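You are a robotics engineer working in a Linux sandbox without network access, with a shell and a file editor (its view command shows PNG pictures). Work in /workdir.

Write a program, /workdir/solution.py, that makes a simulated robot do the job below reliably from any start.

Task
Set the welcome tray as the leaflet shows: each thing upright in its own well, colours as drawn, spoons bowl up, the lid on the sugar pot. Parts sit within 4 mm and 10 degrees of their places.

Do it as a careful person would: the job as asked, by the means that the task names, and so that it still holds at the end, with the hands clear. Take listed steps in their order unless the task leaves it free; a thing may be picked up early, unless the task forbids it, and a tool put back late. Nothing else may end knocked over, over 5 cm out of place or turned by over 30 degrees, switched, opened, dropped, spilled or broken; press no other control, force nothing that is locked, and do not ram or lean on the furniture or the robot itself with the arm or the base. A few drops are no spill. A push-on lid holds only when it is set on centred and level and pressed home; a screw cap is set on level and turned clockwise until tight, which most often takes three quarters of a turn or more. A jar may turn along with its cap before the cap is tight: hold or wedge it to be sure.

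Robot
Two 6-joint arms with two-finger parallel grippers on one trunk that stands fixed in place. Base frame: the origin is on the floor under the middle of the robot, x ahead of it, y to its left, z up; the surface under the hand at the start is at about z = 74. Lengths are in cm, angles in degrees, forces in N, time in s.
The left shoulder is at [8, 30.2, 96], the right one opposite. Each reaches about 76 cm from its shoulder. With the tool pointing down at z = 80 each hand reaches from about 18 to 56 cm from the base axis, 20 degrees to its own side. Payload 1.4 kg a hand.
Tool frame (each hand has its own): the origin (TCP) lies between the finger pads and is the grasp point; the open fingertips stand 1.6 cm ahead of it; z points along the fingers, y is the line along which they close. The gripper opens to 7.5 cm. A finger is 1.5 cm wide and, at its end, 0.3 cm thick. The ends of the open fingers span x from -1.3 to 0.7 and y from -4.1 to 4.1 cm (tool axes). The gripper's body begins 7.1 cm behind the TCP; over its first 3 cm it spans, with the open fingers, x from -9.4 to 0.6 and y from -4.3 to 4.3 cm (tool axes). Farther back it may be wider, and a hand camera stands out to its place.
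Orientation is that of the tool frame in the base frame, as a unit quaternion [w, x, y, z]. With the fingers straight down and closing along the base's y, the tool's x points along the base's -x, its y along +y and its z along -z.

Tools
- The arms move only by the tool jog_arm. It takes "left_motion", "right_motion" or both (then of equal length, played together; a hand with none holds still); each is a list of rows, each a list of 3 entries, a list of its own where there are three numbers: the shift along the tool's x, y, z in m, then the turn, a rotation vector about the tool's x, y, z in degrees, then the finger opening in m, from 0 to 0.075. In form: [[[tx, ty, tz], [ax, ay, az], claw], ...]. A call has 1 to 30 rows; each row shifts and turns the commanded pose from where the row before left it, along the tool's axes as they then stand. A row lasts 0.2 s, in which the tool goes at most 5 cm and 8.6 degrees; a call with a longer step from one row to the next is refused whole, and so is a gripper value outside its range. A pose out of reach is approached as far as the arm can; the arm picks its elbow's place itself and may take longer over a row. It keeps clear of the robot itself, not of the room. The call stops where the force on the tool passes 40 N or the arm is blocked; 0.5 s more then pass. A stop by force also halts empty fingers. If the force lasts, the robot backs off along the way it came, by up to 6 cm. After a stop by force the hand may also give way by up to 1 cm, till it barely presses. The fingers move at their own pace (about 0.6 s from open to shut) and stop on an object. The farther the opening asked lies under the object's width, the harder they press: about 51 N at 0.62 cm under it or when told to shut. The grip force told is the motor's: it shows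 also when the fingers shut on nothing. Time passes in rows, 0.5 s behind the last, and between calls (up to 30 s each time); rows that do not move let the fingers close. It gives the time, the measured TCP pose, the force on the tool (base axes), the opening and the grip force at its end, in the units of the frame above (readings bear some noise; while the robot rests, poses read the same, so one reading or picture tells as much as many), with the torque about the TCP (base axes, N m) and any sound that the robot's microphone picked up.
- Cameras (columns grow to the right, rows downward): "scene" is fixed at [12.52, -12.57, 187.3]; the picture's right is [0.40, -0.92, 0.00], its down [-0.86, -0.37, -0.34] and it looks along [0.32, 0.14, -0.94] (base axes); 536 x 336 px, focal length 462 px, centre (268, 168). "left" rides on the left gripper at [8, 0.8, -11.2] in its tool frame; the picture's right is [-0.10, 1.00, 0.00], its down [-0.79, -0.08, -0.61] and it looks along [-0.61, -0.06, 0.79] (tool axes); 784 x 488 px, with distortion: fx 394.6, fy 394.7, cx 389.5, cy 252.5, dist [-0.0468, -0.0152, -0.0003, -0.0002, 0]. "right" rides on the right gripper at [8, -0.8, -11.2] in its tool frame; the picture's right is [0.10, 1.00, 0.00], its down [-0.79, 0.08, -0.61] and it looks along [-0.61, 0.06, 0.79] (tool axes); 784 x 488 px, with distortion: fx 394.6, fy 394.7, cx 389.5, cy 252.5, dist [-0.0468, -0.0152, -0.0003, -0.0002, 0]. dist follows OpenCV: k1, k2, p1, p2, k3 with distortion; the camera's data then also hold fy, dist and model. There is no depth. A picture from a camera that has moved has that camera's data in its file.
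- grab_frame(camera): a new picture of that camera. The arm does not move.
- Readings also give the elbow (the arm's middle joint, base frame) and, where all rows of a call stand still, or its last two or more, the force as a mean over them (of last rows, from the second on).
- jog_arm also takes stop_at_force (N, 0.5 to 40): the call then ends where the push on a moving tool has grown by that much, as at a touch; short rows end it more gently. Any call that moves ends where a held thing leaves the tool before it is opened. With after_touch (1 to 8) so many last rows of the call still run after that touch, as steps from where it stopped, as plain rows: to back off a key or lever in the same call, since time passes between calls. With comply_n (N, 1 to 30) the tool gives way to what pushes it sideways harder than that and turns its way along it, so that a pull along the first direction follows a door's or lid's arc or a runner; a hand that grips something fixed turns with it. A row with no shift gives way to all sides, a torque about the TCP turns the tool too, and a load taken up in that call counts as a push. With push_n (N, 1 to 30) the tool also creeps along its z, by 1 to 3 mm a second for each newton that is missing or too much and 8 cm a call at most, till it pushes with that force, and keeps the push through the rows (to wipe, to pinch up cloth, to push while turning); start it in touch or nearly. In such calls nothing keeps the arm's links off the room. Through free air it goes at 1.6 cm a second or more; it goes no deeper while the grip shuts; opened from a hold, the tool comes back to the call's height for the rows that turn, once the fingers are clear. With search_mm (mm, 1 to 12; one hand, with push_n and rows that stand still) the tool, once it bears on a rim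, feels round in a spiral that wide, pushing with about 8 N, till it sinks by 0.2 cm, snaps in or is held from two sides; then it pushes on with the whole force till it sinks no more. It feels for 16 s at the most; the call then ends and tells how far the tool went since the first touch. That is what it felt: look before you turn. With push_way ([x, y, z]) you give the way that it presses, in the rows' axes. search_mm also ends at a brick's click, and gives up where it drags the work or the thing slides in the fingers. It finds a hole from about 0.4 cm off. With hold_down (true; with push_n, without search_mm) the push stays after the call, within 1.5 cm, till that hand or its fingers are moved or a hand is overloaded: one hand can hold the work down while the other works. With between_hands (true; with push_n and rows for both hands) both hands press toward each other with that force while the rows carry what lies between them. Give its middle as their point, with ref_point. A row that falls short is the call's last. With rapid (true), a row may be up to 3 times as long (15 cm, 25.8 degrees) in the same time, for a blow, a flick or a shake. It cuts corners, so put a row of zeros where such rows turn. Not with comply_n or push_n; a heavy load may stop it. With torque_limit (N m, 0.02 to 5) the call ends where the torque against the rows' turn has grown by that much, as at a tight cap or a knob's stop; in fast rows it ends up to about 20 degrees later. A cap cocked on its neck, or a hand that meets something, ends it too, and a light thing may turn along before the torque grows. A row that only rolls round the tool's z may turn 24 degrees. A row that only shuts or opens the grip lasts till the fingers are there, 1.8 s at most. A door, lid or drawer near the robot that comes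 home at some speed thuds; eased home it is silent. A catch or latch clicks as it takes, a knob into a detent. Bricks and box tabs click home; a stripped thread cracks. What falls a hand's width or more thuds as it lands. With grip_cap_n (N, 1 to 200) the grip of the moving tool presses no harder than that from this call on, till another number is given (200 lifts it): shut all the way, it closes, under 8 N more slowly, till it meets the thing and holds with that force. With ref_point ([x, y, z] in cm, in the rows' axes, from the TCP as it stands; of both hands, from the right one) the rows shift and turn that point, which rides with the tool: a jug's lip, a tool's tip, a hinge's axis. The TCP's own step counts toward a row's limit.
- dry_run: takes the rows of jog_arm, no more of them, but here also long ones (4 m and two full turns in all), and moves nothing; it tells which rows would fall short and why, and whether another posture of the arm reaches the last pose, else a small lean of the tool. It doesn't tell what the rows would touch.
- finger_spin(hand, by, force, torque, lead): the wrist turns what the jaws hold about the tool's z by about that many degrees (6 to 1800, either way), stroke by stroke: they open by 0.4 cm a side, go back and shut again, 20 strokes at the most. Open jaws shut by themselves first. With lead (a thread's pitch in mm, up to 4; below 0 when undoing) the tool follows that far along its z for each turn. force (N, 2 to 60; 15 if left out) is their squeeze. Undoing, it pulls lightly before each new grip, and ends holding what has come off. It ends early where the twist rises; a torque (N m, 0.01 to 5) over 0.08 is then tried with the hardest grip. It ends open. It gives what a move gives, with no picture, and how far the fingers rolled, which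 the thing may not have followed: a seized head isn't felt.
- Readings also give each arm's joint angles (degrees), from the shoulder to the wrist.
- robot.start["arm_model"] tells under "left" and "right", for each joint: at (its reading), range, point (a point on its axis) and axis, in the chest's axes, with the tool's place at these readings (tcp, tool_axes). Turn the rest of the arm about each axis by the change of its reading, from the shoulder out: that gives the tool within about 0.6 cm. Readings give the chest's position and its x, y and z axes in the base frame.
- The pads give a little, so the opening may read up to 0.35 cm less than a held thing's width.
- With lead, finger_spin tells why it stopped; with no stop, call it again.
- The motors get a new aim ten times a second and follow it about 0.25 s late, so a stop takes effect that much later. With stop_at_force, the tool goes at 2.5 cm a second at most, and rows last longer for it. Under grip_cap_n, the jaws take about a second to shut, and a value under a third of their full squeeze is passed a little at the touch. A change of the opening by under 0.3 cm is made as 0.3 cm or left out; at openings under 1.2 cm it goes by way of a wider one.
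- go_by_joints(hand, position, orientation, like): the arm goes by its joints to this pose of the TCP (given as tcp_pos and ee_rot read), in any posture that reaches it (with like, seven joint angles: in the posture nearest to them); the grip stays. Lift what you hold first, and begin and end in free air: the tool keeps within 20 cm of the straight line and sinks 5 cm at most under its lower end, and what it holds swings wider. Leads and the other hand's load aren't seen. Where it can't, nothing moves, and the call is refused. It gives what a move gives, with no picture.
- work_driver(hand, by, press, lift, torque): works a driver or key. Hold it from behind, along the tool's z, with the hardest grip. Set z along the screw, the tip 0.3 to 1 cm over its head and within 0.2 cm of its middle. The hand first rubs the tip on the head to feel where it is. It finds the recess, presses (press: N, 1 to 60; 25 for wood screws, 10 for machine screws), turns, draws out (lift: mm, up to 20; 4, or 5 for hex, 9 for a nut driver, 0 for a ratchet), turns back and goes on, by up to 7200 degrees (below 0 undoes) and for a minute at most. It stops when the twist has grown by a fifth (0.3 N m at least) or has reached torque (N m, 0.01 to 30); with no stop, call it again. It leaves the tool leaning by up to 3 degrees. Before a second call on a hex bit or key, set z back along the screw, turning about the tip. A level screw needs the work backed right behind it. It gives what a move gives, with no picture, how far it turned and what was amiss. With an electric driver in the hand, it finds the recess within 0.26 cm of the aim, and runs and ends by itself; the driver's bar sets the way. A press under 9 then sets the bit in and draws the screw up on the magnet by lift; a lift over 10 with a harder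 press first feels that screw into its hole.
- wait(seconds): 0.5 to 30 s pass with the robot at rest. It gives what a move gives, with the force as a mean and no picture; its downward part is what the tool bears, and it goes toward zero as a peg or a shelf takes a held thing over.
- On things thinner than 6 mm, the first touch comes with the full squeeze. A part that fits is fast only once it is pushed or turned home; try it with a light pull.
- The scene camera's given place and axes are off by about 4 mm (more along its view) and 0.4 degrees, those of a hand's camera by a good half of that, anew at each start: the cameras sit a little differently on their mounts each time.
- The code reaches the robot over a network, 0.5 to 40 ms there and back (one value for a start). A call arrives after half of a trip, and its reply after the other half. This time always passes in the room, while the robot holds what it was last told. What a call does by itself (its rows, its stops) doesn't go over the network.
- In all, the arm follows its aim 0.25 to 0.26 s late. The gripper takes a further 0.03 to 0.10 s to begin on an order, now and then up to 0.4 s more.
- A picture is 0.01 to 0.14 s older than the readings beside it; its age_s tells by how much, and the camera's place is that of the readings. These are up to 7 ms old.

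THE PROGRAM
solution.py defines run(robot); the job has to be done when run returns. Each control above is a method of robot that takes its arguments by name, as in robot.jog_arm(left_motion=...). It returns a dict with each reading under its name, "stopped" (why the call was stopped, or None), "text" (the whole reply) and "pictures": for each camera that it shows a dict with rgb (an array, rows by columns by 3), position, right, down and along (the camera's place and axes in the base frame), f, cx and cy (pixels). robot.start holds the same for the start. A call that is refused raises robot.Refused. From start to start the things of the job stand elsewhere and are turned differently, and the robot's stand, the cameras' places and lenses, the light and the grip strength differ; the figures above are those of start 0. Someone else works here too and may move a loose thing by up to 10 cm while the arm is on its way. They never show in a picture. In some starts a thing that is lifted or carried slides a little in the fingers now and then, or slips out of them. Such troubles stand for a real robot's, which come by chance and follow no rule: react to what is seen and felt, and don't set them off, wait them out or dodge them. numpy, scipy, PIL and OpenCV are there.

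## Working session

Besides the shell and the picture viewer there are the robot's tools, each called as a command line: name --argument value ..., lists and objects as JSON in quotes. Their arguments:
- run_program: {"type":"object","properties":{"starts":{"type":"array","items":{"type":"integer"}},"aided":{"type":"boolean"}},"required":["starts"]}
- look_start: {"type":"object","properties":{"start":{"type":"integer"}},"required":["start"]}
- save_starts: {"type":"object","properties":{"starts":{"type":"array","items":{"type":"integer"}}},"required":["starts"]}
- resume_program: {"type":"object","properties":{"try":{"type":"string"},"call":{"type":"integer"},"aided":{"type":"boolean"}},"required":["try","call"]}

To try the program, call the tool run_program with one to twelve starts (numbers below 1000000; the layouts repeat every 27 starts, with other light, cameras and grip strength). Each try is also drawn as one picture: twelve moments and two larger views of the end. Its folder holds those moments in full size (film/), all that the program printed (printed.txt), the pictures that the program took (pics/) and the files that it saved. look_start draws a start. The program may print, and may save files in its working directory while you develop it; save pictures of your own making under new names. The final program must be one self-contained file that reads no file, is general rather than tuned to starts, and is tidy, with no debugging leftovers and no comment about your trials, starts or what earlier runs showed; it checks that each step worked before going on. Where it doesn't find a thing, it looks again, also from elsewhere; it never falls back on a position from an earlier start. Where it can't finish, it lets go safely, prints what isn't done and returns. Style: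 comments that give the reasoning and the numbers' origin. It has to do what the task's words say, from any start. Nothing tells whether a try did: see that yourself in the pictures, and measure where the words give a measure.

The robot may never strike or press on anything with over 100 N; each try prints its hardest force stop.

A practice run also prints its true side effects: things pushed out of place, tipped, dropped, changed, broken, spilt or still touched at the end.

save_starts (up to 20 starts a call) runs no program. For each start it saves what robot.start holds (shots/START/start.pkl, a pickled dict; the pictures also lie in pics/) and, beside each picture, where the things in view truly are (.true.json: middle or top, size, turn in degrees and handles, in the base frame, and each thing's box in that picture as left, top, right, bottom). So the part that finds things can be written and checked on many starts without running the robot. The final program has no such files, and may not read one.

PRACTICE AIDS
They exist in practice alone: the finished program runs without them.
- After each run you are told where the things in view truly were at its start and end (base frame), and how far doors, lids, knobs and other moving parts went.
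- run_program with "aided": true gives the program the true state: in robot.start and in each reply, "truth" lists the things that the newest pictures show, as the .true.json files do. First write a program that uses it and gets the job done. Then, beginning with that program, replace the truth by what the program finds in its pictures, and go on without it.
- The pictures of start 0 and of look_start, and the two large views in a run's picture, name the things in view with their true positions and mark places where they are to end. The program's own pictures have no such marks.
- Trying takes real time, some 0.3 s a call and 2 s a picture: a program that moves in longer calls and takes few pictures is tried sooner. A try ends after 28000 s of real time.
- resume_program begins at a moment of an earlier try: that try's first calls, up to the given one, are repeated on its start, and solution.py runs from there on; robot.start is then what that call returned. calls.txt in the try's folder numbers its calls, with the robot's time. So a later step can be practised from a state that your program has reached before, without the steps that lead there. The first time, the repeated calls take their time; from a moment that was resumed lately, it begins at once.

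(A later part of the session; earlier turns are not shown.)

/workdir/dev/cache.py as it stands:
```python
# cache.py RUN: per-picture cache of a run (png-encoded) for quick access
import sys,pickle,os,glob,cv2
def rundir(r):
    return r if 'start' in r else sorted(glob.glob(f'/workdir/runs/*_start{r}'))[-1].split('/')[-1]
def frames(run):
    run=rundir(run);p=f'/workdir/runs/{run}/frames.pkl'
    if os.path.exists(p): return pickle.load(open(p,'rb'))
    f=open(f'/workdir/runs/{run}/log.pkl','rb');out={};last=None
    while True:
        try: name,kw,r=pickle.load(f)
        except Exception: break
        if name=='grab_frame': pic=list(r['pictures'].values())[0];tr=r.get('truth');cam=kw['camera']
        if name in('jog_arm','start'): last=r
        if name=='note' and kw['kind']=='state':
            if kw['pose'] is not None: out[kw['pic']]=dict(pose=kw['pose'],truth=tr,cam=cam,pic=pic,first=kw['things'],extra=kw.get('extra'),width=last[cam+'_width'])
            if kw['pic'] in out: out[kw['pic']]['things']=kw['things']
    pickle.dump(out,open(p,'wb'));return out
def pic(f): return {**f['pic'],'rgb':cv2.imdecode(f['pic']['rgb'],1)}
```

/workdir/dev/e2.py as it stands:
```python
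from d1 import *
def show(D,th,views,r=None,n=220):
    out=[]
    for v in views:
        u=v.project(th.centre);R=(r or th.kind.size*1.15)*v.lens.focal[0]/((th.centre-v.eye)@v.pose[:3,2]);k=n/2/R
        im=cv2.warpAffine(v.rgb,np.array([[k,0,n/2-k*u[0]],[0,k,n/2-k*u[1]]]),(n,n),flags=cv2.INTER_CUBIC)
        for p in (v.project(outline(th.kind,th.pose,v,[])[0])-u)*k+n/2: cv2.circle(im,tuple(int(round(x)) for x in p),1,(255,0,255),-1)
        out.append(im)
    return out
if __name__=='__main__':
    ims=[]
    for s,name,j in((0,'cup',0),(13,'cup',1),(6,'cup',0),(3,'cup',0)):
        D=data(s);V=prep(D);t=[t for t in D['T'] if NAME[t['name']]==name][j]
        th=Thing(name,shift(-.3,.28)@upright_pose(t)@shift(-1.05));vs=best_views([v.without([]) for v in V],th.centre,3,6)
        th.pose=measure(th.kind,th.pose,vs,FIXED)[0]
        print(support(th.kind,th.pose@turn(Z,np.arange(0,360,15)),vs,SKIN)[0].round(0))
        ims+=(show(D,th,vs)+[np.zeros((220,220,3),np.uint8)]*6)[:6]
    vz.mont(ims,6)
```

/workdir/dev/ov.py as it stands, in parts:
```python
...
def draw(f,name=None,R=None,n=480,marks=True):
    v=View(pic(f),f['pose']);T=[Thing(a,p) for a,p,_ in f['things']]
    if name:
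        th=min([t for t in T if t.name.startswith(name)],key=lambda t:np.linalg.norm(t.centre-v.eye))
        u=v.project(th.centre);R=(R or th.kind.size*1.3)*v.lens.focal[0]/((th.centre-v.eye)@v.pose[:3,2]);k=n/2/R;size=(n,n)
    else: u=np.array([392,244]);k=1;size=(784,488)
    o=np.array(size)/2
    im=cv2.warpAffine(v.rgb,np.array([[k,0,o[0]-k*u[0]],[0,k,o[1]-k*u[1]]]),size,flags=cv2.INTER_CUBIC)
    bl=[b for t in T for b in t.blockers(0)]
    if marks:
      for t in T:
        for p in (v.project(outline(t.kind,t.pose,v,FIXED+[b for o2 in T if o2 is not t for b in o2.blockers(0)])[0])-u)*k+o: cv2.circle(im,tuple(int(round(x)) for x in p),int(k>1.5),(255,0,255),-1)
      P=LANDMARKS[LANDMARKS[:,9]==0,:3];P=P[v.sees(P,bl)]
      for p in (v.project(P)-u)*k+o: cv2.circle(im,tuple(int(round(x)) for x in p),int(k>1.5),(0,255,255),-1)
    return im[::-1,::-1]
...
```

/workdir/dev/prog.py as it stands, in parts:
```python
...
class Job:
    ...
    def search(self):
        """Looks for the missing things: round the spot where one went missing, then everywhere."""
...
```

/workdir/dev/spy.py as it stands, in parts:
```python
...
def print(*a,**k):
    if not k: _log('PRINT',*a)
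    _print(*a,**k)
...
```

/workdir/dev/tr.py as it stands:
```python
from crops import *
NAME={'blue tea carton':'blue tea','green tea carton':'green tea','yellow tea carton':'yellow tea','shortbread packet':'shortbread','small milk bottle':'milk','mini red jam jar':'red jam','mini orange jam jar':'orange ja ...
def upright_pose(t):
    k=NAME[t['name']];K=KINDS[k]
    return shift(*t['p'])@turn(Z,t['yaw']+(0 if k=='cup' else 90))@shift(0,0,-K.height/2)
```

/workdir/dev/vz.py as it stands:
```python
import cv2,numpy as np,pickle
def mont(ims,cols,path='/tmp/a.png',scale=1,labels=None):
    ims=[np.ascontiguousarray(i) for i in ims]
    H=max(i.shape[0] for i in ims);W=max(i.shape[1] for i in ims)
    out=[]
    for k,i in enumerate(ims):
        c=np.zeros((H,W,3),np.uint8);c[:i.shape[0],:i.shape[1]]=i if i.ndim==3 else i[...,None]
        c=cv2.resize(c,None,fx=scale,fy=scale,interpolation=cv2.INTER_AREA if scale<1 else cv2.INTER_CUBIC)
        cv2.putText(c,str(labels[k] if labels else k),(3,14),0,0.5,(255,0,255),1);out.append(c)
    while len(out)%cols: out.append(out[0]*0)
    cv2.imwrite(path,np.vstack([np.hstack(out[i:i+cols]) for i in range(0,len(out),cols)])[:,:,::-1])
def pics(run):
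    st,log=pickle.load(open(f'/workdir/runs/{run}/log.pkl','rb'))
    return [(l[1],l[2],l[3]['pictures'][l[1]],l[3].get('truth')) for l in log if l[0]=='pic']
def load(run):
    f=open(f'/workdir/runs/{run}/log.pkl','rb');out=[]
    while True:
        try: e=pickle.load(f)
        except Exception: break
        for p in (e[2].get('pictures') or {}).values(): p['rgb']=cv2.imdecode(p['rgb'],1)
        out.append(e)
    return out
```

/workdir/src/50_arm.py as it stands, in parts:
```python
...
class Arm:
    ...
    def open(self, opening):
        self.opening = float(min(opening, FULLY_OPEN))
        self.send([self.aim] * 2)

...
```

```bash
cd /workdir/dev; export OMP_NUM_THREADS=1; cat > ovx.py <<'E'
# ovx.py run/pic[:name[:radius]] ...  overlays from several runs
from ov import *
ims=[];lab=[];C={}
for a in sys.argv[1:]:
    r,b=a.lstrip('-').split('/');p=b.split(':')
    if r not in C: C={r:frames(r)}
    ims.append(draw(C[r][int(p[0])],p[1] if len(p)>1 else None,float(p[2]) if len(p)>2 else None,n=400,marks=a[0]!='-'));lab.append(a)
vz.mont(ims,min(len(ims),4 if ims[0].shape[1]<500 else 2),labels=lab)
E
python ovx.py 5/184:pot -5/184:pot 5/194:orange -2/204:spoon 2/507:cup 2/510:cup -2/203:spoon -2/202:spoon
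```

```text
Traceback (most recent call last):
  File "/workdir/dev/ovx.py", line 7, in <module>
    ims.append(draw(C[r][int(p[0])],p[1] if len(p)>1 else None,float(p[2]) if len(p)>2 else None,n=400,marks=a[0]!='-'));lab.append(a)
               ~~~~^^^^^^^^^^^^^^^^^^^^^^^^^^^^^^^^^^^^^^^^^^^^^^^^^^^^^^^^^^^^^^^^^^^^^^^^^^^^^^^^^^^^^^^^^^^^^^^^^^^^
  File "/workdir/dev/ov.py", line 8, in draw
    th=min([t for t in T if t.name.startswith(name)],key=lambda t:np.linalg.norm(t.centre-v.eye))
ValueError: min() iterable argument is empty
```

View /tmp/a.png

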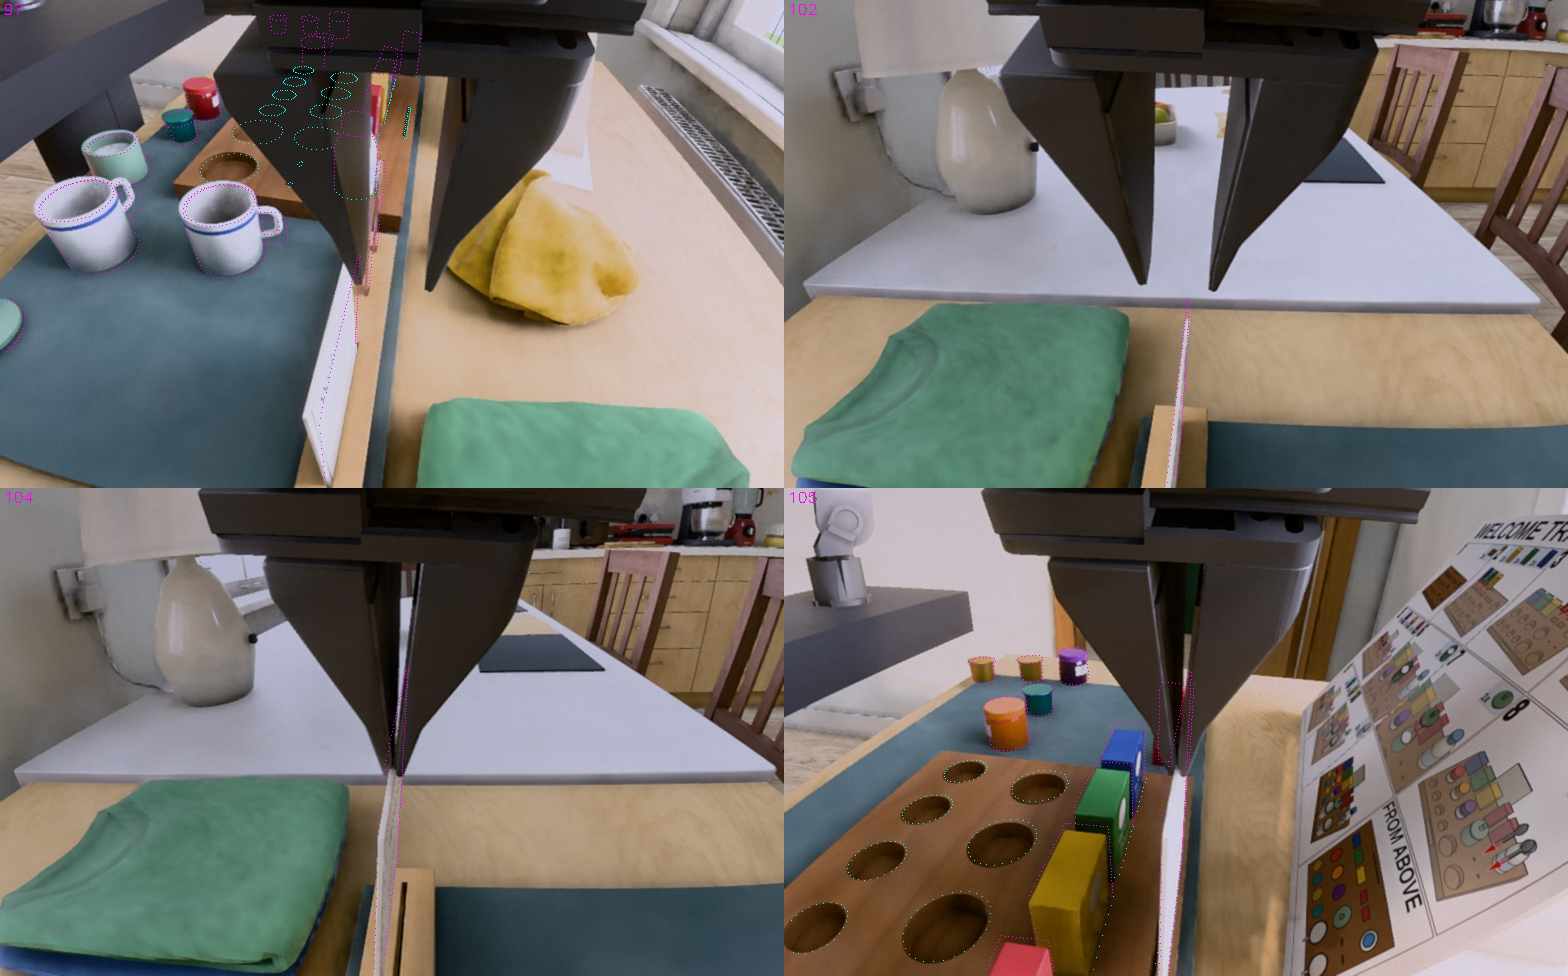

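```bash
cd /workdir/dev; export OMP_NUM_THREADS=1; sed -i "s/for a,p,_ in f\['things'\]\]/for a,p,_ in f['things']];T+=[Thing(a,p) for a,p,_ in f['first'] if a not in [t.name for t in T]]/" ov.py; rm /tmp/a.png; python ovx.py 5/184:pot -5/184:pot 5/194:orange -2/204:spoon 2/507:cup 2/510:cup -2/203:spoon -2/202:spoon
```

```text
(no output)
```

View /tmp/a.png

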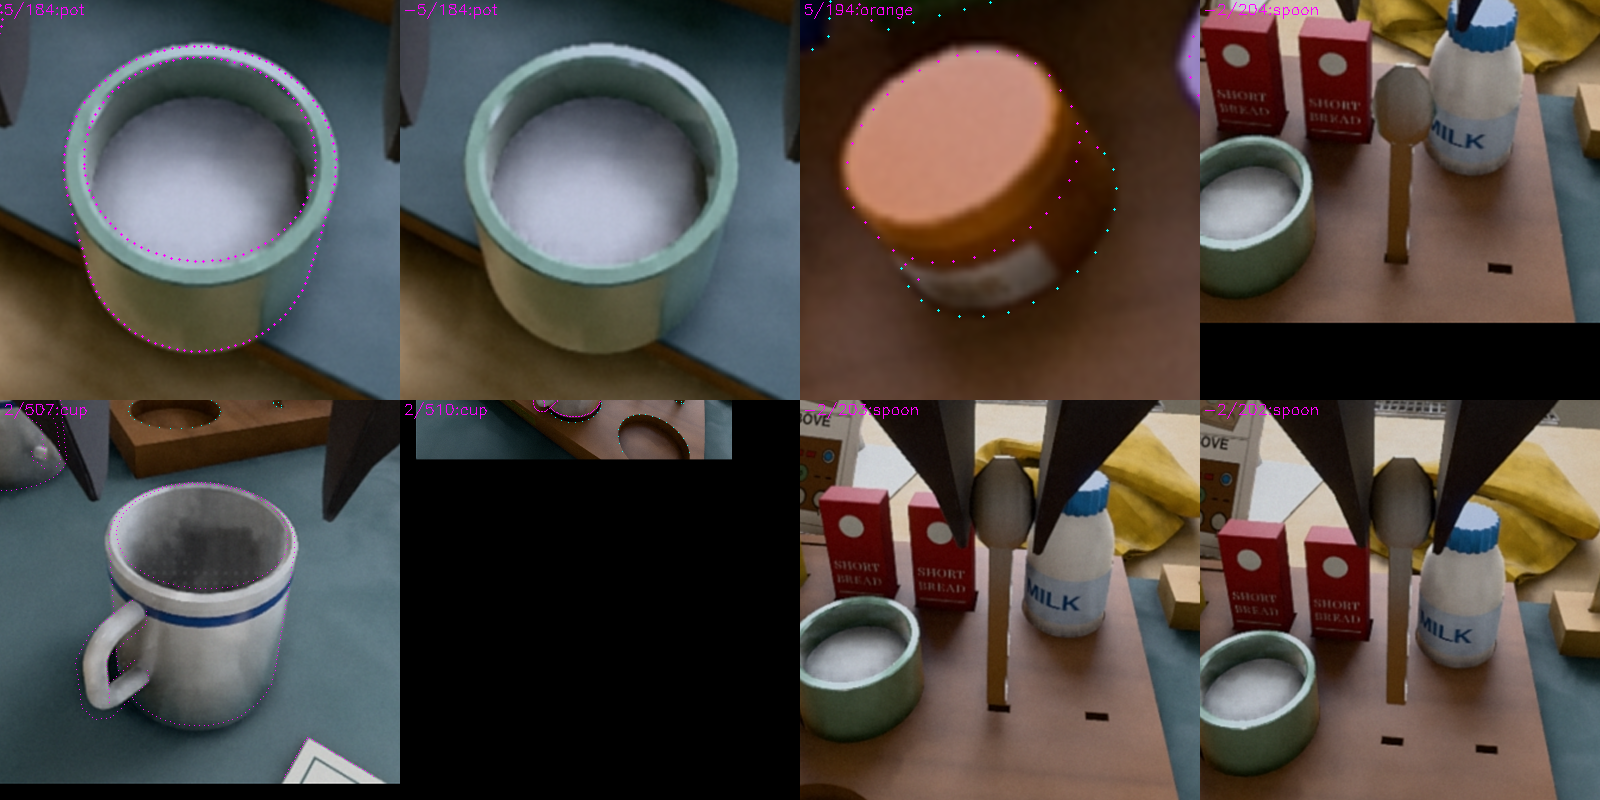

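```bash
cd /workdir/dev; export OMP_NUM_THREADS=1; cat s1.py; python - <<'E'
import json,glob,collections
D=collections.defaultdict(list)
for f in glob.glob('/workdir/shots/*/pics/*.true.json')+glob.glob('/workdir/shots/*/*.true.json'):
    j=json.load(open(f))
    T=j if isinstance(j,list) else j.get('things') or j.get('truth') or [v for v in j.values() if isinstance(v,list)][0]
    for t in T:
        if t.get('tilt',0)<1 or 'spoon' in t['name']: D[t['name']].append(t)
for k,v in D.items(): print(k,len(v),{a:b for a,b in v[0].items() if a not in('name','box')})
E
```

```text
from e2 import *
acc={'cup':[],'spoon':[]};res={}
for s in S:
    D=data(s);V=prep(D);F=[Thing(n,p) for n,p,c,sh in pickle.load(open(f'/workdir/data/f{s}.pkl','rb')) if sh>.6 and p[2,2]>.999]
    for t in D['T']:
        n=NAME[t['name']]
        if n in acc and t['tilt']<3:
            th=Thing(n,shift(-.3,.28)@upright_pose(t)@shift(-1.05*(n=='cup')))
            for v in V:
                d=(v.eye-th.centre)@th.pose[:3,:3];k=1 if n=='cup' else 0
                if np.linalg.norm(d)<36 and abs(unit(d)[k])>.5 and v.sees(apply(th.pose,th.kind.bumpers)).all():
                    p,_,sh=fit_outline(th.kind,th.pose,spread((.3,.3,.1),.5),[v],FIXED,.3)
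                    a,z=np.meshgrid(np.arange(-1.5,6,.02) if n=='cup' else np.arange(-2,2,.02),np.arange(7 if n=='cup' else 11.5,0,-.02))
                    P=np.dstack([a,0*a,z] if n=='cup' else [0*a,a,z])
                    if sh>.5: acc[n].append(sample(v.rgb,v.project(apply(p,P.reshape(-1,3)).reshape(P.shape))))
    for th in F:
        ob=[b for o in F if o is not th for b in o.blockers(.2)]+FIXED
        for v in V:
            if np.linalg.norm(v.eye-th.centre)<30 and v.sees(apply(th.pose,th.kind.bumpers),ob).mean()>.9:
                p,_,sh=fit_outline(th.kind,th.pose,spread(.15,.3),[v],ob,.3)
                pt,al,ou,co=outline(th.kind,p,v,ob);m,sl,w=outline_edges(th.kind,p,v,ob,4)
                r=-m/(sl[:,:3]*ou).sum(1);q=apply(inv(p),pt);oz=ou@p[:3,2]
                for a,b,c,ww in zip(q,oz,r,w):
                    if ww>.15: res.setdefault(th.name.split()[-1],{}).setdefault((round(a[2]*2)/2,'^' if b>.3 else 'v' if b<-.3 else '|',round(np.hypot(*a[:2]),1) if th.kind.symmetry!=2 else 0),[]).append(c)
for n,d in res.items(): print(n,' '.join(f'z{z}{o}r{r}:{np.median(x)*10:+.1f}' for (z,o,r),x in sorted(d.items()) if len(x)>.012*sum(map(len,d.values()))))
ims=[]
for n,a in acc.items():
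    print(n,len(a));im=np.mean(a,0);im=(255*(im/im.max())).astype(np.uint8);im[::50,::3]=(255,0,0);im[::3,(25 if n=='cup' else 0)::50]=(255,0,0);ims.append(im)
vz.mont(ims,2)
blue tea carton 81 {'centre': [51.5, 20.9, 78.4], 'size': [4.6, 2.2, 6.4], 'yaw': -90.0, 'tilt': 0, 'foot_top_z': [75.2, 81.6]}
yellow tea carton 78 {'centre': [51.8, 27.7, 78.4], 'size': [4.6, 2.2, 6.4], 'yaw': 108.0, 'tilt': 0, 'foot_top_z': [75.2, 81.6]}
shortbread packet 138 {'centre': [40.8, 37.6, 79.0], 'size': [3.0, 1.6, 7.6], 'yaw': 20.0, 'tilt': 0, 'foot_top_z': [75.2, 82.8]}
small milk bottle 81 {'centre': [41.9, 19.4, 79.8], 'size': [4.2, 4.2, 9.2], 'yaw': -170.0, 'tilt': 0, 'foot_top_z': [75.2, 84.4]}
mini red jam jar 78 {'centre': [46.4, 30.5, 77.4], 'size': [4.0, 4.0, 4.4], 'yaw': -104.0, 'tilt': 0, 'foot_top_z': [75.2, 79.6]}
mini orange jam jar 78 {'centre': [32.7, 27.8, 77.4], 'size': [4.0, 4.0, 4.4], 'yaw': -116.0, 'tilt': 0, 'foot_top_z': [75.2, 79.6]}
mini purple jam jar 72 {'centre': [27.3, 8.5, 77.4], 'size': [4.0, 4.0, 4.4], 'yaw': 118.0, 'tilt': 0, 'foot_top_z': [75.2, 79.6]}
gold coffee capsule 138 {'centre': [28.6, 33.9, 76.7], 'size': [3.6, 3.6, 3.0], 'yaw': 175.0, 'tilt': 0, 'foot_top_z': [75.2, 78.2]}
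teal coffee capsule 150 {'centre': [23.1, 2.3, 76.7], 'size': [3.6, 3.6, 3.0], 'yaw': 78.0, 'tilt': 0, 'foot_top_z': [75.2, 78.2]}
blue rimmed cup 126 {'centre': [23.0, -6.6, 78.1], 'size': [7.8, 5.7, 5.8], 'yaw': 172.0, 'tilt': 0, 'foot_top_z': [75.2, 81.0]}
coffee spoon 84 {'centre': [52.4, -25.2, 80.9], 'size': [2.2, 0.5, 10.7], 'yaw': -90.0, 'tilt': 1, 'foot_top_z': [75.6, 86.3]}
green tea carton 66 {'centre': [51.2, 35.9, 78.4], 'size': [4.6, 2.2, 6.4], 'yaw': 53.0, 'tilt': 0, 'foot_top_z': [75.2, 81.6]}
```

```bash
cd /workdir/runs; for s in 0 2 5; do echo "start $s"; awk '$1<1000' 016_start$s/log.txt | python3 -c "
import sys,re
name=''
for l in sys.stdin:
    if 'PICK' in l: name=l.split('PICK')[1].split('[')[0]
    if ' load ' in l:
        s=float(re.search(r' s(\S+)',l)[1]);d=[float(x) for x in re.search(r'dh \[(.*?)\]',l)[1].split()]
        m=re.search(r'err\[(.*?)\]',l);e=[float(x) for x in m[1].split()] if m else [0]
        if s<.5 or max(map(abs,d[:3]))>.2 or max(map(abs,d[3:]))>3 or .22<max(map(abs,e))<3: print(name,l.strip()[:150])
" | head -22; done; awk '/===== shortbread 2/,/===== milk/' 016_start5/log.txt | head -42 | cut -c1-150
```

```text
start 0
 pot right  590   load s0.41 w5.1 dh [ 0.02 -0.   -0.01  0.18  1.11 -0.05] foot [-0.18 -5.5  80.2 ]
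 pot right  593   load s0.43 w5.1 dh [-0.03 -0.03 -0.09  0.03 -0.27  0.  ] foot [ -3.74 -29.48  77.22]
 pot right  600   load s0.36 w5.1 dh [ 0.03  0.    0.03  0.07  1.61 -0.  ] foot [ -3.78 -29.48  76.3 ]
 pot right  607   load s0.45 w5.07 dh [-0.05 -0.   -0.13  0.12 -1.05 -0.08] foot [ -3.27 -29.47  75.97]
 pot right  614   load s0.37 w5.07 dh [ 0.05  0.02  0.21 -0.49  0.31  0.03] foot [ -3.48 -29.32  75.6 ]
 pot right  621   load s0.39 w5.07 dh [ 0.04 -0.02  0.15  0.35  0.24 -0.07] foot [ -3.38 -29.43  75.66]
 pot right  628   load s0.42 w5.07 dh [ 0.05  0.01  0.2  -0.31  0.15 -0.02] foot [ -3.38 -29.41  75.61]
 pot right  635   load s0.34 w5.07 dh [ 0.06  0.02  0.19 -0.37  0.54  0.04] foot [ -3.46 -29.42  75.63]
 pot right  689   load s0.67 w5.17 dh [-0.08 -0.   -0.04 -0.19 -3.22 -0.02] foot [-0.22 -5.31 76.26]
 pot right  699   load s0.76 w5.17 dh [-0.08  0.   -0.04 -0.41 -3.31 -0.01] foot [-0.13 -5.37 76.2 ]
 pot right  711   load s0.75 w5.17 dh [-0.08 -0.   -0.05 -0.45 -3.35 -0.03] foot [-0.13 -5.23 76.31]
 pot right  720   load s0.67 w5.17 dh [-0.09  0.01 -0.04 -0.28 -3.98 -0.03] foot [-0.27 -5.32 76.3 ]
start 2
 shortbread left  224   load s0.79 w2.9 dh [ 0.09  0.03  0.16 -0.58 -0.76  0.31] foot [ 6.46 -3.52 77.75] err[ 0.26 -0.   -0.15] tilt 2/1
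 purple jam left  627   load s0.49 w3.89 dh [ 0.01 -0.01 -0.09 -0.09  0.88  0.04] foot [-0.84  1.8  77.77] err[0.1  0.01 0.07] tilt 1/1
start 5
 shortbread left  222   load s0.90 w1.53 dh [-0.07 -0.07 -0.05  0.24 -0.36  0.01] foot [ 0.05 38.16 78.2 ] err[-0.17 -0.28  0.1 ] tilt 1/0
 shortbread left  225   load s0.37 w1.53 dh [ 0.12 -0.01  0.09 -0.05  0.34 -0.09] foot [ 8.33 23.79 77.14] err[ 0.54 -0.   -0.26] tilt 1/1
 shortbread left  266   load s0.87 w1.53 dh [ 0.21 -0.    0.18 -0.03  0.39  0.17] foot [ 8.14 23.45 77.65] err[ 0.03 -0.04 -0.25] tilt 1/0
 shortbread left  269   load s0.67 w1.53 dh [ 0.21  0.    0.17 -0.12  0.5   0.1 ] foot [ 8.44 23.46 77.46] err[ 0.08  0.09 -0.34] tilt 0/1
 shortbread left  310   load s0.88 w1.53 dh [ 0.19  0.01  0.19 -0.13  0.13  0.13] foot [ 8.17 23.65 77.64] err[-0.04 -0.08 -0.26] tilt 1/1
 shortbread left  313   load s0.93 w1.53 dh [ 0.2  -0.01  0.16  0.07  0.56 -0.11] foot [ 8.33 23.54 77.4 ] err[-0.09 -0.04 -0.3 ] tilt 0/0
 shortbread left  336   load s0.93 w1.53 dh [ 0.22  0.02  0.23 -0.31 -0.24  0.25] foot [ 8.61 23.7  77.58] err[ 0.05 -0.01 -0.32] tilt 1/1
 shortbread left  339   load s0.95 w1.53 dh [ 0.22 -0.01  0.21 -0.11  0.05 -0.04] foot [ 8.55 23.52 77.45] err[ 0.01 -0.04 -0.35] tilt 0/0
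 shortbread left  362   load s0.92 w1.53 dh [ 0.19  0.04  0.22 -0.45 -0.59  0.5 ] foot [ 8.58 23.8  77.64] err[ 0.02  0.08 -0.26] tilt 1/1
 shortbread left  365   load s0.94 w1.53 dh [ 0.19  0.01  0.19 -0.14 -0.03  0.21] foot [ 8.49 23.59 77.47] err[ 0.06 -0.09 -0.33] tilt 0/0
 shortbread left  388   load s0.90 w1.53 dh [0.19 0.   0.18 0.02 0.13 0.01] foot [ 8.61 23.35 77.72] err[-0.02  0.09 -0.28] tilt 0/1
 shortbread left  391   load s0.95 w1.53 dh [ 0.19  0.    0.17  0.03  0.3  -0.01] foot [ 8.44 23.61 77.36] err[ 0.02 -0.06 -0.24] tilt 0/1
 card right  496   load s0.18 w0.12 dh [ 0.06 -0.01  0.15  0.42 -0.22  1.08] foot [10.03  2.08 77.5 ]
 card right  508   load s0.52 w0.12 dh [ 0.1  -0.13  0.23  1.72 -0.23  0.35] foot [10.31  1.7  77.42]
 card right  520   load s0.54 w0.11 dh [ 0.17 -0.12  0.28  1.64  0.54  0.48] foot [10.3   1.61 77.83]
 card right  529   load s0.57 w0.11 dh [ 0.21 -0.11  0.27  1.64  0.98  0.52] foot [10.26  1.68 77.35]
 206 ===== shortbread 2 cpu 39
 210 PICK shortbread left [ 0.07 38.37 79.  ] lean 46 w1.6 site [0.  0.  6.5] [ 16.  40.   5.  63. -43. 113.]
 213   pic 51 left 181/0.57 d0.13,0.22
 213   confirm shortbread True c0.56 s0.89 d0.12  err[-0.18 -0.04 -0.  ] tilt 0/0
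 213   confirm teal capsule True c0.78 s0.97 d0.41  err[-0.08  0.33  0.26] tilt 3/0
 216   pic 52 left 176/0.75 d0.05,0.07
 216   confirm shortbread True c0.64 s0.70 d0.18  err[-0.18 -0.22 -0.  ] tilt 0/0
 216   confirm teal capsule True c0.85 s0.66 d0.48  err[-0.21 -0.06  0.01] tilt 0/0
 216   confirm purple jam True c0.80 s0.91 d0.30  err[-0.32 -0.13 -0.  ] tilt 0/0
 217    glide [ 0.06 -0.39 -0.55] miss [ 0.1   0.03 -0.06] 0.3 
 218    glide [-0.1  -0.03 -1.68] miss [-0.04 -0.08  0.07] 0.3 
 219    glide [ 0.04  0.08 -0.87] miss [ 0.02 -0.03  0.06] 0.3 
 220   shut 1.53 16.5
 221    glide [0. 0. 3.] miss [ 0.04 -0.01 -0.08] 0.2 [ 0.21 38.23 78.11]
 222   pic 53 left 182/0.77 d0.03,0.01
 222   load s0.90 w1.53 dh [-0.07 -0.07 -0.05  0.24 -0.36  0.01] foot [ 0.05 38.16 78.2 ] err[-0.17 -0.28  0.1 ] tilt 1/0
 224  PUT [ 8.4 23.6 75.2] 0 lean 46 [-20.  29.  28.  -9.  14. -15.]
 225   pic 54 left 21/0.58 d0.03,0.04
 225   load s0.37 w1.53 dh [ 0.12 -0.01  0.09 -0.05  0.34 -0.09] foot [ 8.33 23.79 77.14] err[ 0.54 -0.   -0.26] tilt 1/1
 226    glide [-0.03 -0.15 -1.05] miss [-0.1   0.15 -0.  ] 0.4 [ 8.26 23.75 76.09]
 227    glide [ 0.1  -0.15 -0.45] miss [-0.03 -0.01 -0.02] 0.2 [ 8.37 23.6  75.63]
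 228    glide [ 0.03  0.01 -0.93] miss [ 0.06 -0.04  0.23] 0.5 [ 8.51 23.53 74.93]
 229    glide [ 0.   0.  -0.5] miss [ 0.04 -0.01  0.47] 0.3 [ 8.59 23.51 74.9 ]
 229  DOWN [ 0.19 -0.09 -0.3 ]
 232    glide [0.   0.02 3.  ] miss [ 0.01 -0.1  -0.34] 0.1 
 234   pic 55 left 0/0.00 d0.00,0.00 0/0.00 d0.00,0.00
 236 PICK shortbread left [ 8.54 23.53 78.7 ] lean 47 w1.6 site [0.  0.  6.5] [-20.  30.  29. -11.  14. -15.]
 239   pic 56 left 0/0.00 d0.00,0.00 0/0.00 d0.00,0.00
 239 PRINT shortbread 2: the shortbread is not where it was
 240 SEARCH ['shortbread']
 243   pic 57 left 28/0.29 d0.05,0.08 66/0.67 d0.13,0.14
 246   pic 58 left 40/0.54 d0.02,0.04
 249   pic 59 left 73/0.70 d0.04,0.05
 252   pic 60 left 425/0.91 d0.04,0.12
 252   confirm yellow tea True c0.12 s0.95 d0.08 [ 6.12  2.58 78.88] err[ 0.07  0.01 -0.12] tilt 1/0
 252   confirm teal capsule True c0.78 s0.95 d0.08  err[ 0.    0.08 -0.02] tilt 4/0
 252   confirm gold capsule True c0.77 s0.75 d0.24  err[-0.09 -0.15  0.29] tilt 5/0
 252   confirm gold capsule True c0.81 s0.75 d0.33  err[-0.05 -0.15  0.38] tilt 4/0
 252   confirm milk True c0.63 s0.86 d0.02  err[-0.04  0.03  0.02] tilt 0/0
 252   confirm red jam True c0.76 s0.84 d0.23  err[ 0.07 -0.08  0.16] tilt 12/0
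 252   confirm blue tea True c0.51 s0.98 d0.11 [ 6.06 14.18 78.96] err[ 0.01  0.01 -0.04] tilt 0/0
 252   confirm teal capsule True c0.82 s0.64 d0.05  err[-0.25 -0.04  0.  ] tilt 0/0
```

```bash
cd /workdir/dev; export OMP_NUM_THREADS=1; cat > tx.py <<'E'
# tx.py RUN regex : reply texts that match
import sys,pickle,re
from cache import rundir
f=open(f'/workdir/runs/{rundir(sys.argv[1])}/log.pkl','rb');n=0;k=0
while k<int(sys.argv[3]):
    try: name,kw,r=pickle.load(f)
    except Exception: break
    if name in('note','start'): continue
    n+=1
    if name!='dry_run' and re.search(sys.argv[2],r['text']):
        k+=1;a='left' if 'left_motion' in kw else 'right'
        print(n,name,a,len(kw.get(a+'_motion',[])),r[a+'_joint angles'],r[a+'_tcp_pos'],'|',' '.join(l for l in r['text'].split('\n') if re.search(sys.argv[2],l))[:330])
E
python tx.py 0 'out of reach' 3; python tx.py 2 'out of reach' 3; python tx.py 5 'out of reach' 3;  python tx.py 5 'sound|heard|thud|click' 3; python ovx.py -5/55 -5/56 2/100 0/44
```

```text
2122 jog_arm left 13 [83.2, 54.5, 0.0, 27.5, 76.8, 125.5, -103.7] [25.54, -22.64, 103.92] | left hand out of reach, approached as far as the arm can: row 10 (row 10: the arm would meet the other arm; short by 0.5 cm and 0.0 degrees)
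3149 jog_arm left 11 [85.2, 46.9, 0.0, 51.9, 62.3, 117.9, -83.9] [21.98, -21.3, 97.05] | left hand out of reach, approached as far as the arm can: row 10 (row 10: the arm would meet the other arm; short by 0.5 cm and 1.0 degrees)
913 jog_arm right 10 [-4.5, -18.8, 0.0, 134.9, 61.1, 89.8, -4.3] [20.86, -31.45, 91.38] | right hand out of reach, approached as far as the arm can: row 9 (row 9: the arm would meet the robot's body; short by 0.4 cm and 0.0 degrees)
2469 jog_arm left 29 [59.3, 61.8, 0.0, 18.2, 76.1, 106.5, -104.9] [43.36, -15.65, 98.85] | left hand out of reach, approached as far as the arm can: row 26 (row 26: the arm can't take that pose from this posture; short by 3.2 cm and 0.0 degrees)
2546 jog_arm left 8 [42.5, 24.1, 0.0, 96.4, 60.6, 88.0, -79.0] [34.78, 8.68, 88.69] | heard: thud
```

View /tmp/a.png

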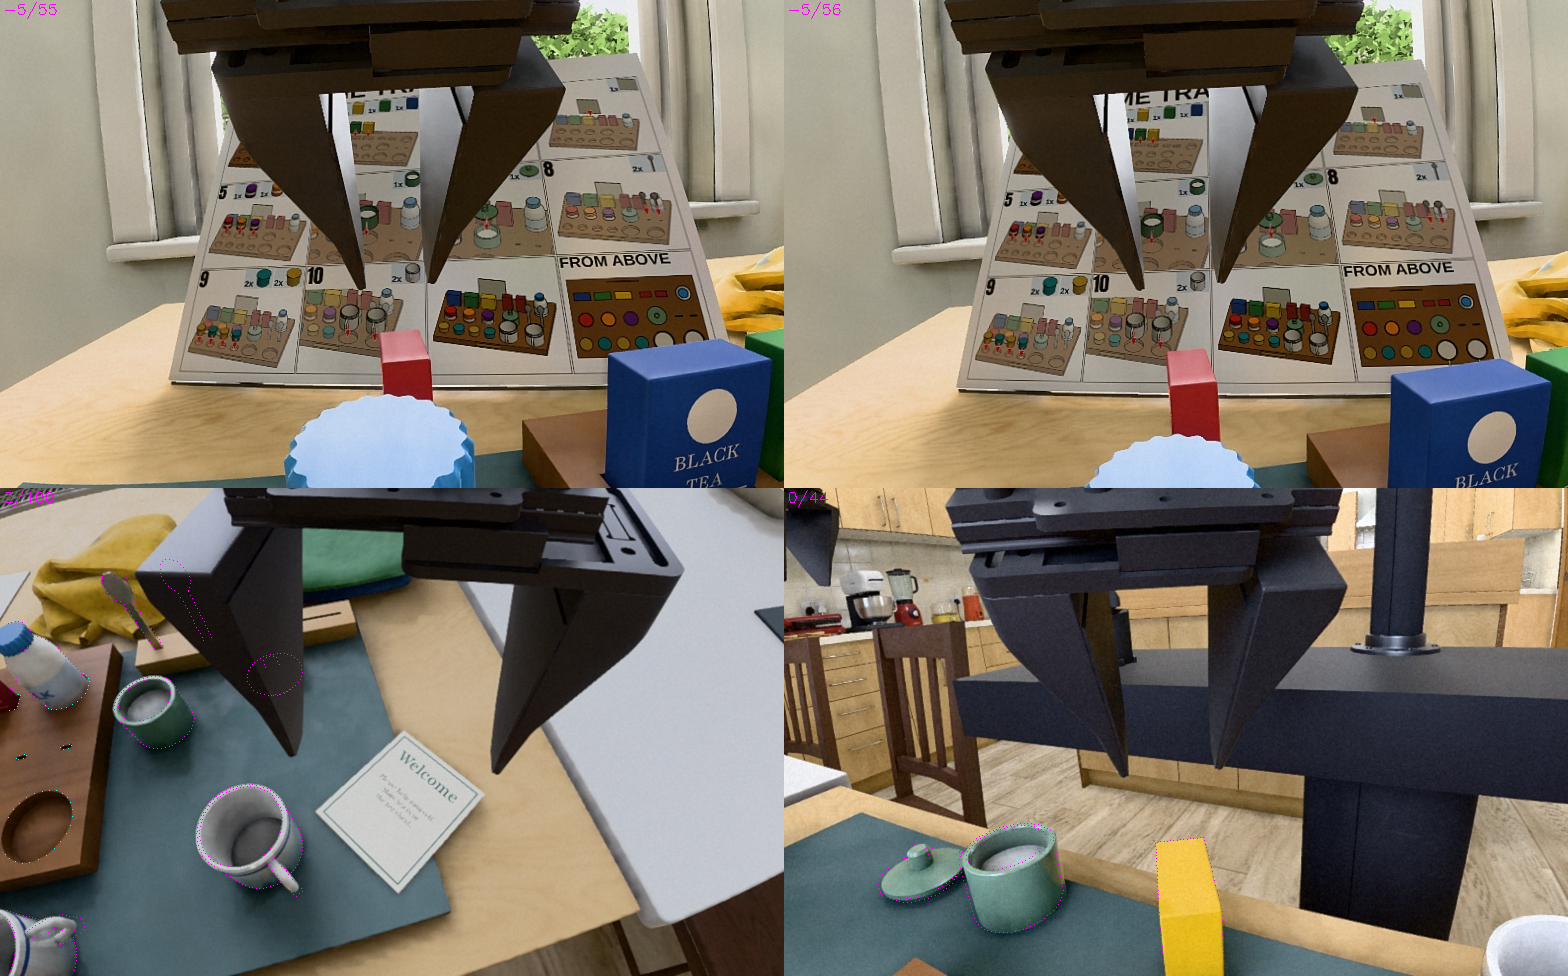

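```bash
cd /workdir/dev; export OMP_NUM_THREADS=1; cat c4.py | head -40; cat e2.py | head -40; cat d1.py; cat pl.py; ls ../data
```

```text
import numpy as np,sys
from prog import COLOURS
d=np.load('/workdir/data/col.npz');R,G=d['R'],d['G']
F=np.log(R[:,3:]+8)
for s in np.unique(G[:,0]):
    for h in (0,11):
        g=G[(G[:,0]==s)&(G[:,1]>=h)&(G[:,1]<h+11)];m=np.nanmedian(g[:,2:5],0)
        i=(R[:,0]==s)&(R[:,1]>=h)&(R[:,1]<h+11)
        F[i]+=-np.log(m+8)+np.log(np.array([72,94,96])+8)
for k,c in enumerate(COLOURS):
    f=F[R[:,2]==k]
    if len(f):
        f=f[np.argsort(f.mean(1))];n=len(f)
        print(f'    "{c}": "'+' '.join('%02x%02x%02x'%tuple((np.exp(np.median(f[int(a*n):int(b*n)],0))-8).round().clip(0,255).astype(int)) for a,b in((.02,.1),(.15,.35),(.4,.6),(.65,.85),(.9,.98)))+'",')
from d1 import *
def show(D,th,views,r=None,n=220):
    out=[]
    for v in views:
        u=v.project(th.centre);R=(r or th.kind.size*1.15)*v.lens.focal[0]/((th.centre-v.eye)@v.pose[:3,2]);k=n/2/R
        im=cv2.warpAffine(v.rgb,np.array([[k,0,n/2-k*u[0]],[0,k,n/2-k*u[1]]]),(n,n),flags=cv2.INTER_CUBIC)
        for p in (v.project(outline(th.kind,th.pose,v,[])[0])-u)*k+n/2: cv2.circle(im,tuple(int(round(x)) for x in p),1,(255,0,255),-1)
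        out.append(im)
    return out
if __name__=='__main__':
    ims=[]
    for s,name,j in((0,'cup',0),(13,'cup',1),(6,'cup',0),(3,'cup',0)):
        D=data(s);V=prep(D);t=[t for t in D['T'] if NAME[t['name']]==name][j]
        th=Thing(name,shift(-.3,.28)@upright_pose(t)@shift(-1.05));vs=best_views([v.without([]) for v in V],th.centre,3,6)
        th.pose=measure(th.kind,th.pose,vs,FIXED)[0]
        print(support(th.kind,th.pose@turn(Z,np.arange(0,360,15)),vs,SKIN)[0].round(0))
        ims+=(show(D,th,vs)+[np.zeros((220,220,3),np.uint8)]*6)[:6]
    vz.mont(ims,6)
from tr import *
import time
np.set_printoptions(precision=2,suppress=True,linewidth=200)
ALL=['blue tea','green tea','yellow tea','shortbread','shortbread','milk','red jam','orange jam','purple jam','pot','lid','gold capsule','gold capsule','teal capsule','teal capsule','cup','cup']
def prep(D):
    m={}
    for v in D['V']: v.free=v.lens.free_mask(v.mount,7.5,8); m[v.name]=v.classify(m.get(v.name))
    return D['V']
def draw(v,things,col=(255,0,255)):
    im=v.rgb.copy()
    for t in things:
        for u in v.project(outline(t.kind,t.pose,v,[])[0]): cv2.circle(im,tuple(int(round(x)) for x in u),0,col,-1)
    return im
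def compare(F,D):
    out=[];used=set()
    for t in D['T']:
        n=NAME[t['name']]
        if n in('spoon','card'): continue
        c=[f for f in F if f.name==n]
        if not c: out.append(f'MISSING {n}');continue
        f=min(c,key=lambda f:np.linalg.norm(f.centre-t['p']));e=f.centre-t['p']+(1.05*f.pose[:3,0] if n=='cup' else 0);tilt=angle_between(f.pose[:3,2],Z);used.add(id(f))
        yaw=0
        if f.kind.symmetry and t['tilt']<30:
            per=360/f.kind.symmetry;yaw=(np.degrees(np.arctan2(f.pose[1,0],f.pose[0,0]))-t['yaw']-(0 if n=='cup' else 90)+per/2)%per-per/2
        E.append((n,*e,tilt-t['tilt'],yaw,f.colour,f.share))
        if np.linalg.norm(e-[-.28,.25,0])>.45 or abs(tilt-t['tilt'])>5 or abs(yaw)>8 or f.colour<.3 or f.share<.5: out.append(f"{n} e{e} tilt {tilt:.0f}/{t['tilt']} yaw {yaw:.0f} m{f.colour:.2f} s{f.share:.2f}")
    out+=[f"[{f.name} {f.centre.round(1)} t{angle_between(f.pose[:3,2],Z):.0f} m{f.colour:.2f} s{f.share:.2f}]" for f in F if id(f) not in used]
    return out
E=[]
if __name__=='__main__':
    for s in [int(a) for a in sys.argv[1:]] or S:
        D=data(s);t=time.time();V=prep(D);t1=time.time()
        F=find_things(ALL,V,[],np.random.default_rng(0))
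        print(s,len(F),f'{t1-t:.0f}+{time.time()-t1:.0f}s',' | '.join(compare(F,D)),flush=True)
        pickle.dump([(f.name,f.pose,f.colour,f.share) for f in F],open(f'/workdir/data/f{s}.pkl','wb'))
    e=np.array([x[1:] for x in E]);print(np.median(e,0),np.median(abs(e-np.median(e,0)),0)*1.5)
# offline planning test on truth layouts
from tr import *
import time,json,glob
np.set_printoptions(precision=1,suppress=True,linewidth=200)
class Fake:
    Refused=Exception
    def __init__(s,st): s.start=st
def job_for(s):
    D=data(s);J=Job(Fake(D['start']))
    for n,p,*_ in pickle.load(open(f'/workdir/data/f{s}.pkl','rb')): J.things.append(Thing(n,p))
    for name,*place in RACK_SLOTS:
        t=Thing(name,shift(*place));t.seated=True;J.things.append(t)
    return J
def lean(T): return np.degrees(np.arctan2(-T[2,0],-T[2,2]))
if __name__=='__main__':
  for s in map(int,sys.argv[1:]):
    J=job_for(s);t0=time.time();out=[]
    for step in STEPS:
        txt=''
        for _ in range(5):
            if step=='lid' and not J.placed('pot'): break
            P=[J.plan(t,step) for t in J.things if t.name==sort_of(step) and not t.home]
            if not P: txt+='none';break
            p=min(P,key=lambda p:p.cost);th=p.thing
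            if not np.isfinite(p.cost):
                txt+=f'IMPOSSIBLE(start {(p.place[p.table["pose"]]==0).sum()} goal {(p.place[p.table["pose"]]==1).sum()})';th.pose=J.goal(step)[0];th.home=step;break
            a,b=p.first_move();g=p.grips[a['grip']]['tool']
            txt+=f"{'RL'[a['arm']]}{lean(p.poses[a['pose']]@g):.0f}>{lean(p.poses[b['pose']]@g):.0f}[{p.cost:.0f}] "
            th.pose=p.poses[b['pose']];th.seated=False
            if p.place[b['pose']]==1: th.home=step;th.seated=True;break
        out.append(f'{step}: {txt}')
    print(s,J.base[:2,3],f'{time.time()-t0:.0f}s','| '.join(out),flush=True)
0.pkl
1.pkl
12.pkl
13.pkl
15.pkl
16.pkl
17.pkl
19.pkl
3.pkl
4.pkl
6.pkl
7.pkl
9.pkl
col.npz
f0.pkl
f1.pkl
f12.pkl
f13.pkl
f15.pkl
f16.pkl
f17.pkl
f19.pkl
f3.pkl
f4.pkl
f6.pkl
f7.pkl
f9.pkl
p0.pkl
p1.pkl
p12.pkl
p13.pkl
p15.pkl
p16.pkl
p17.pkl
p19.pkl
p3.pkl
p4.pkl
p6.pkl
p7.pkl
p9.pkl
```

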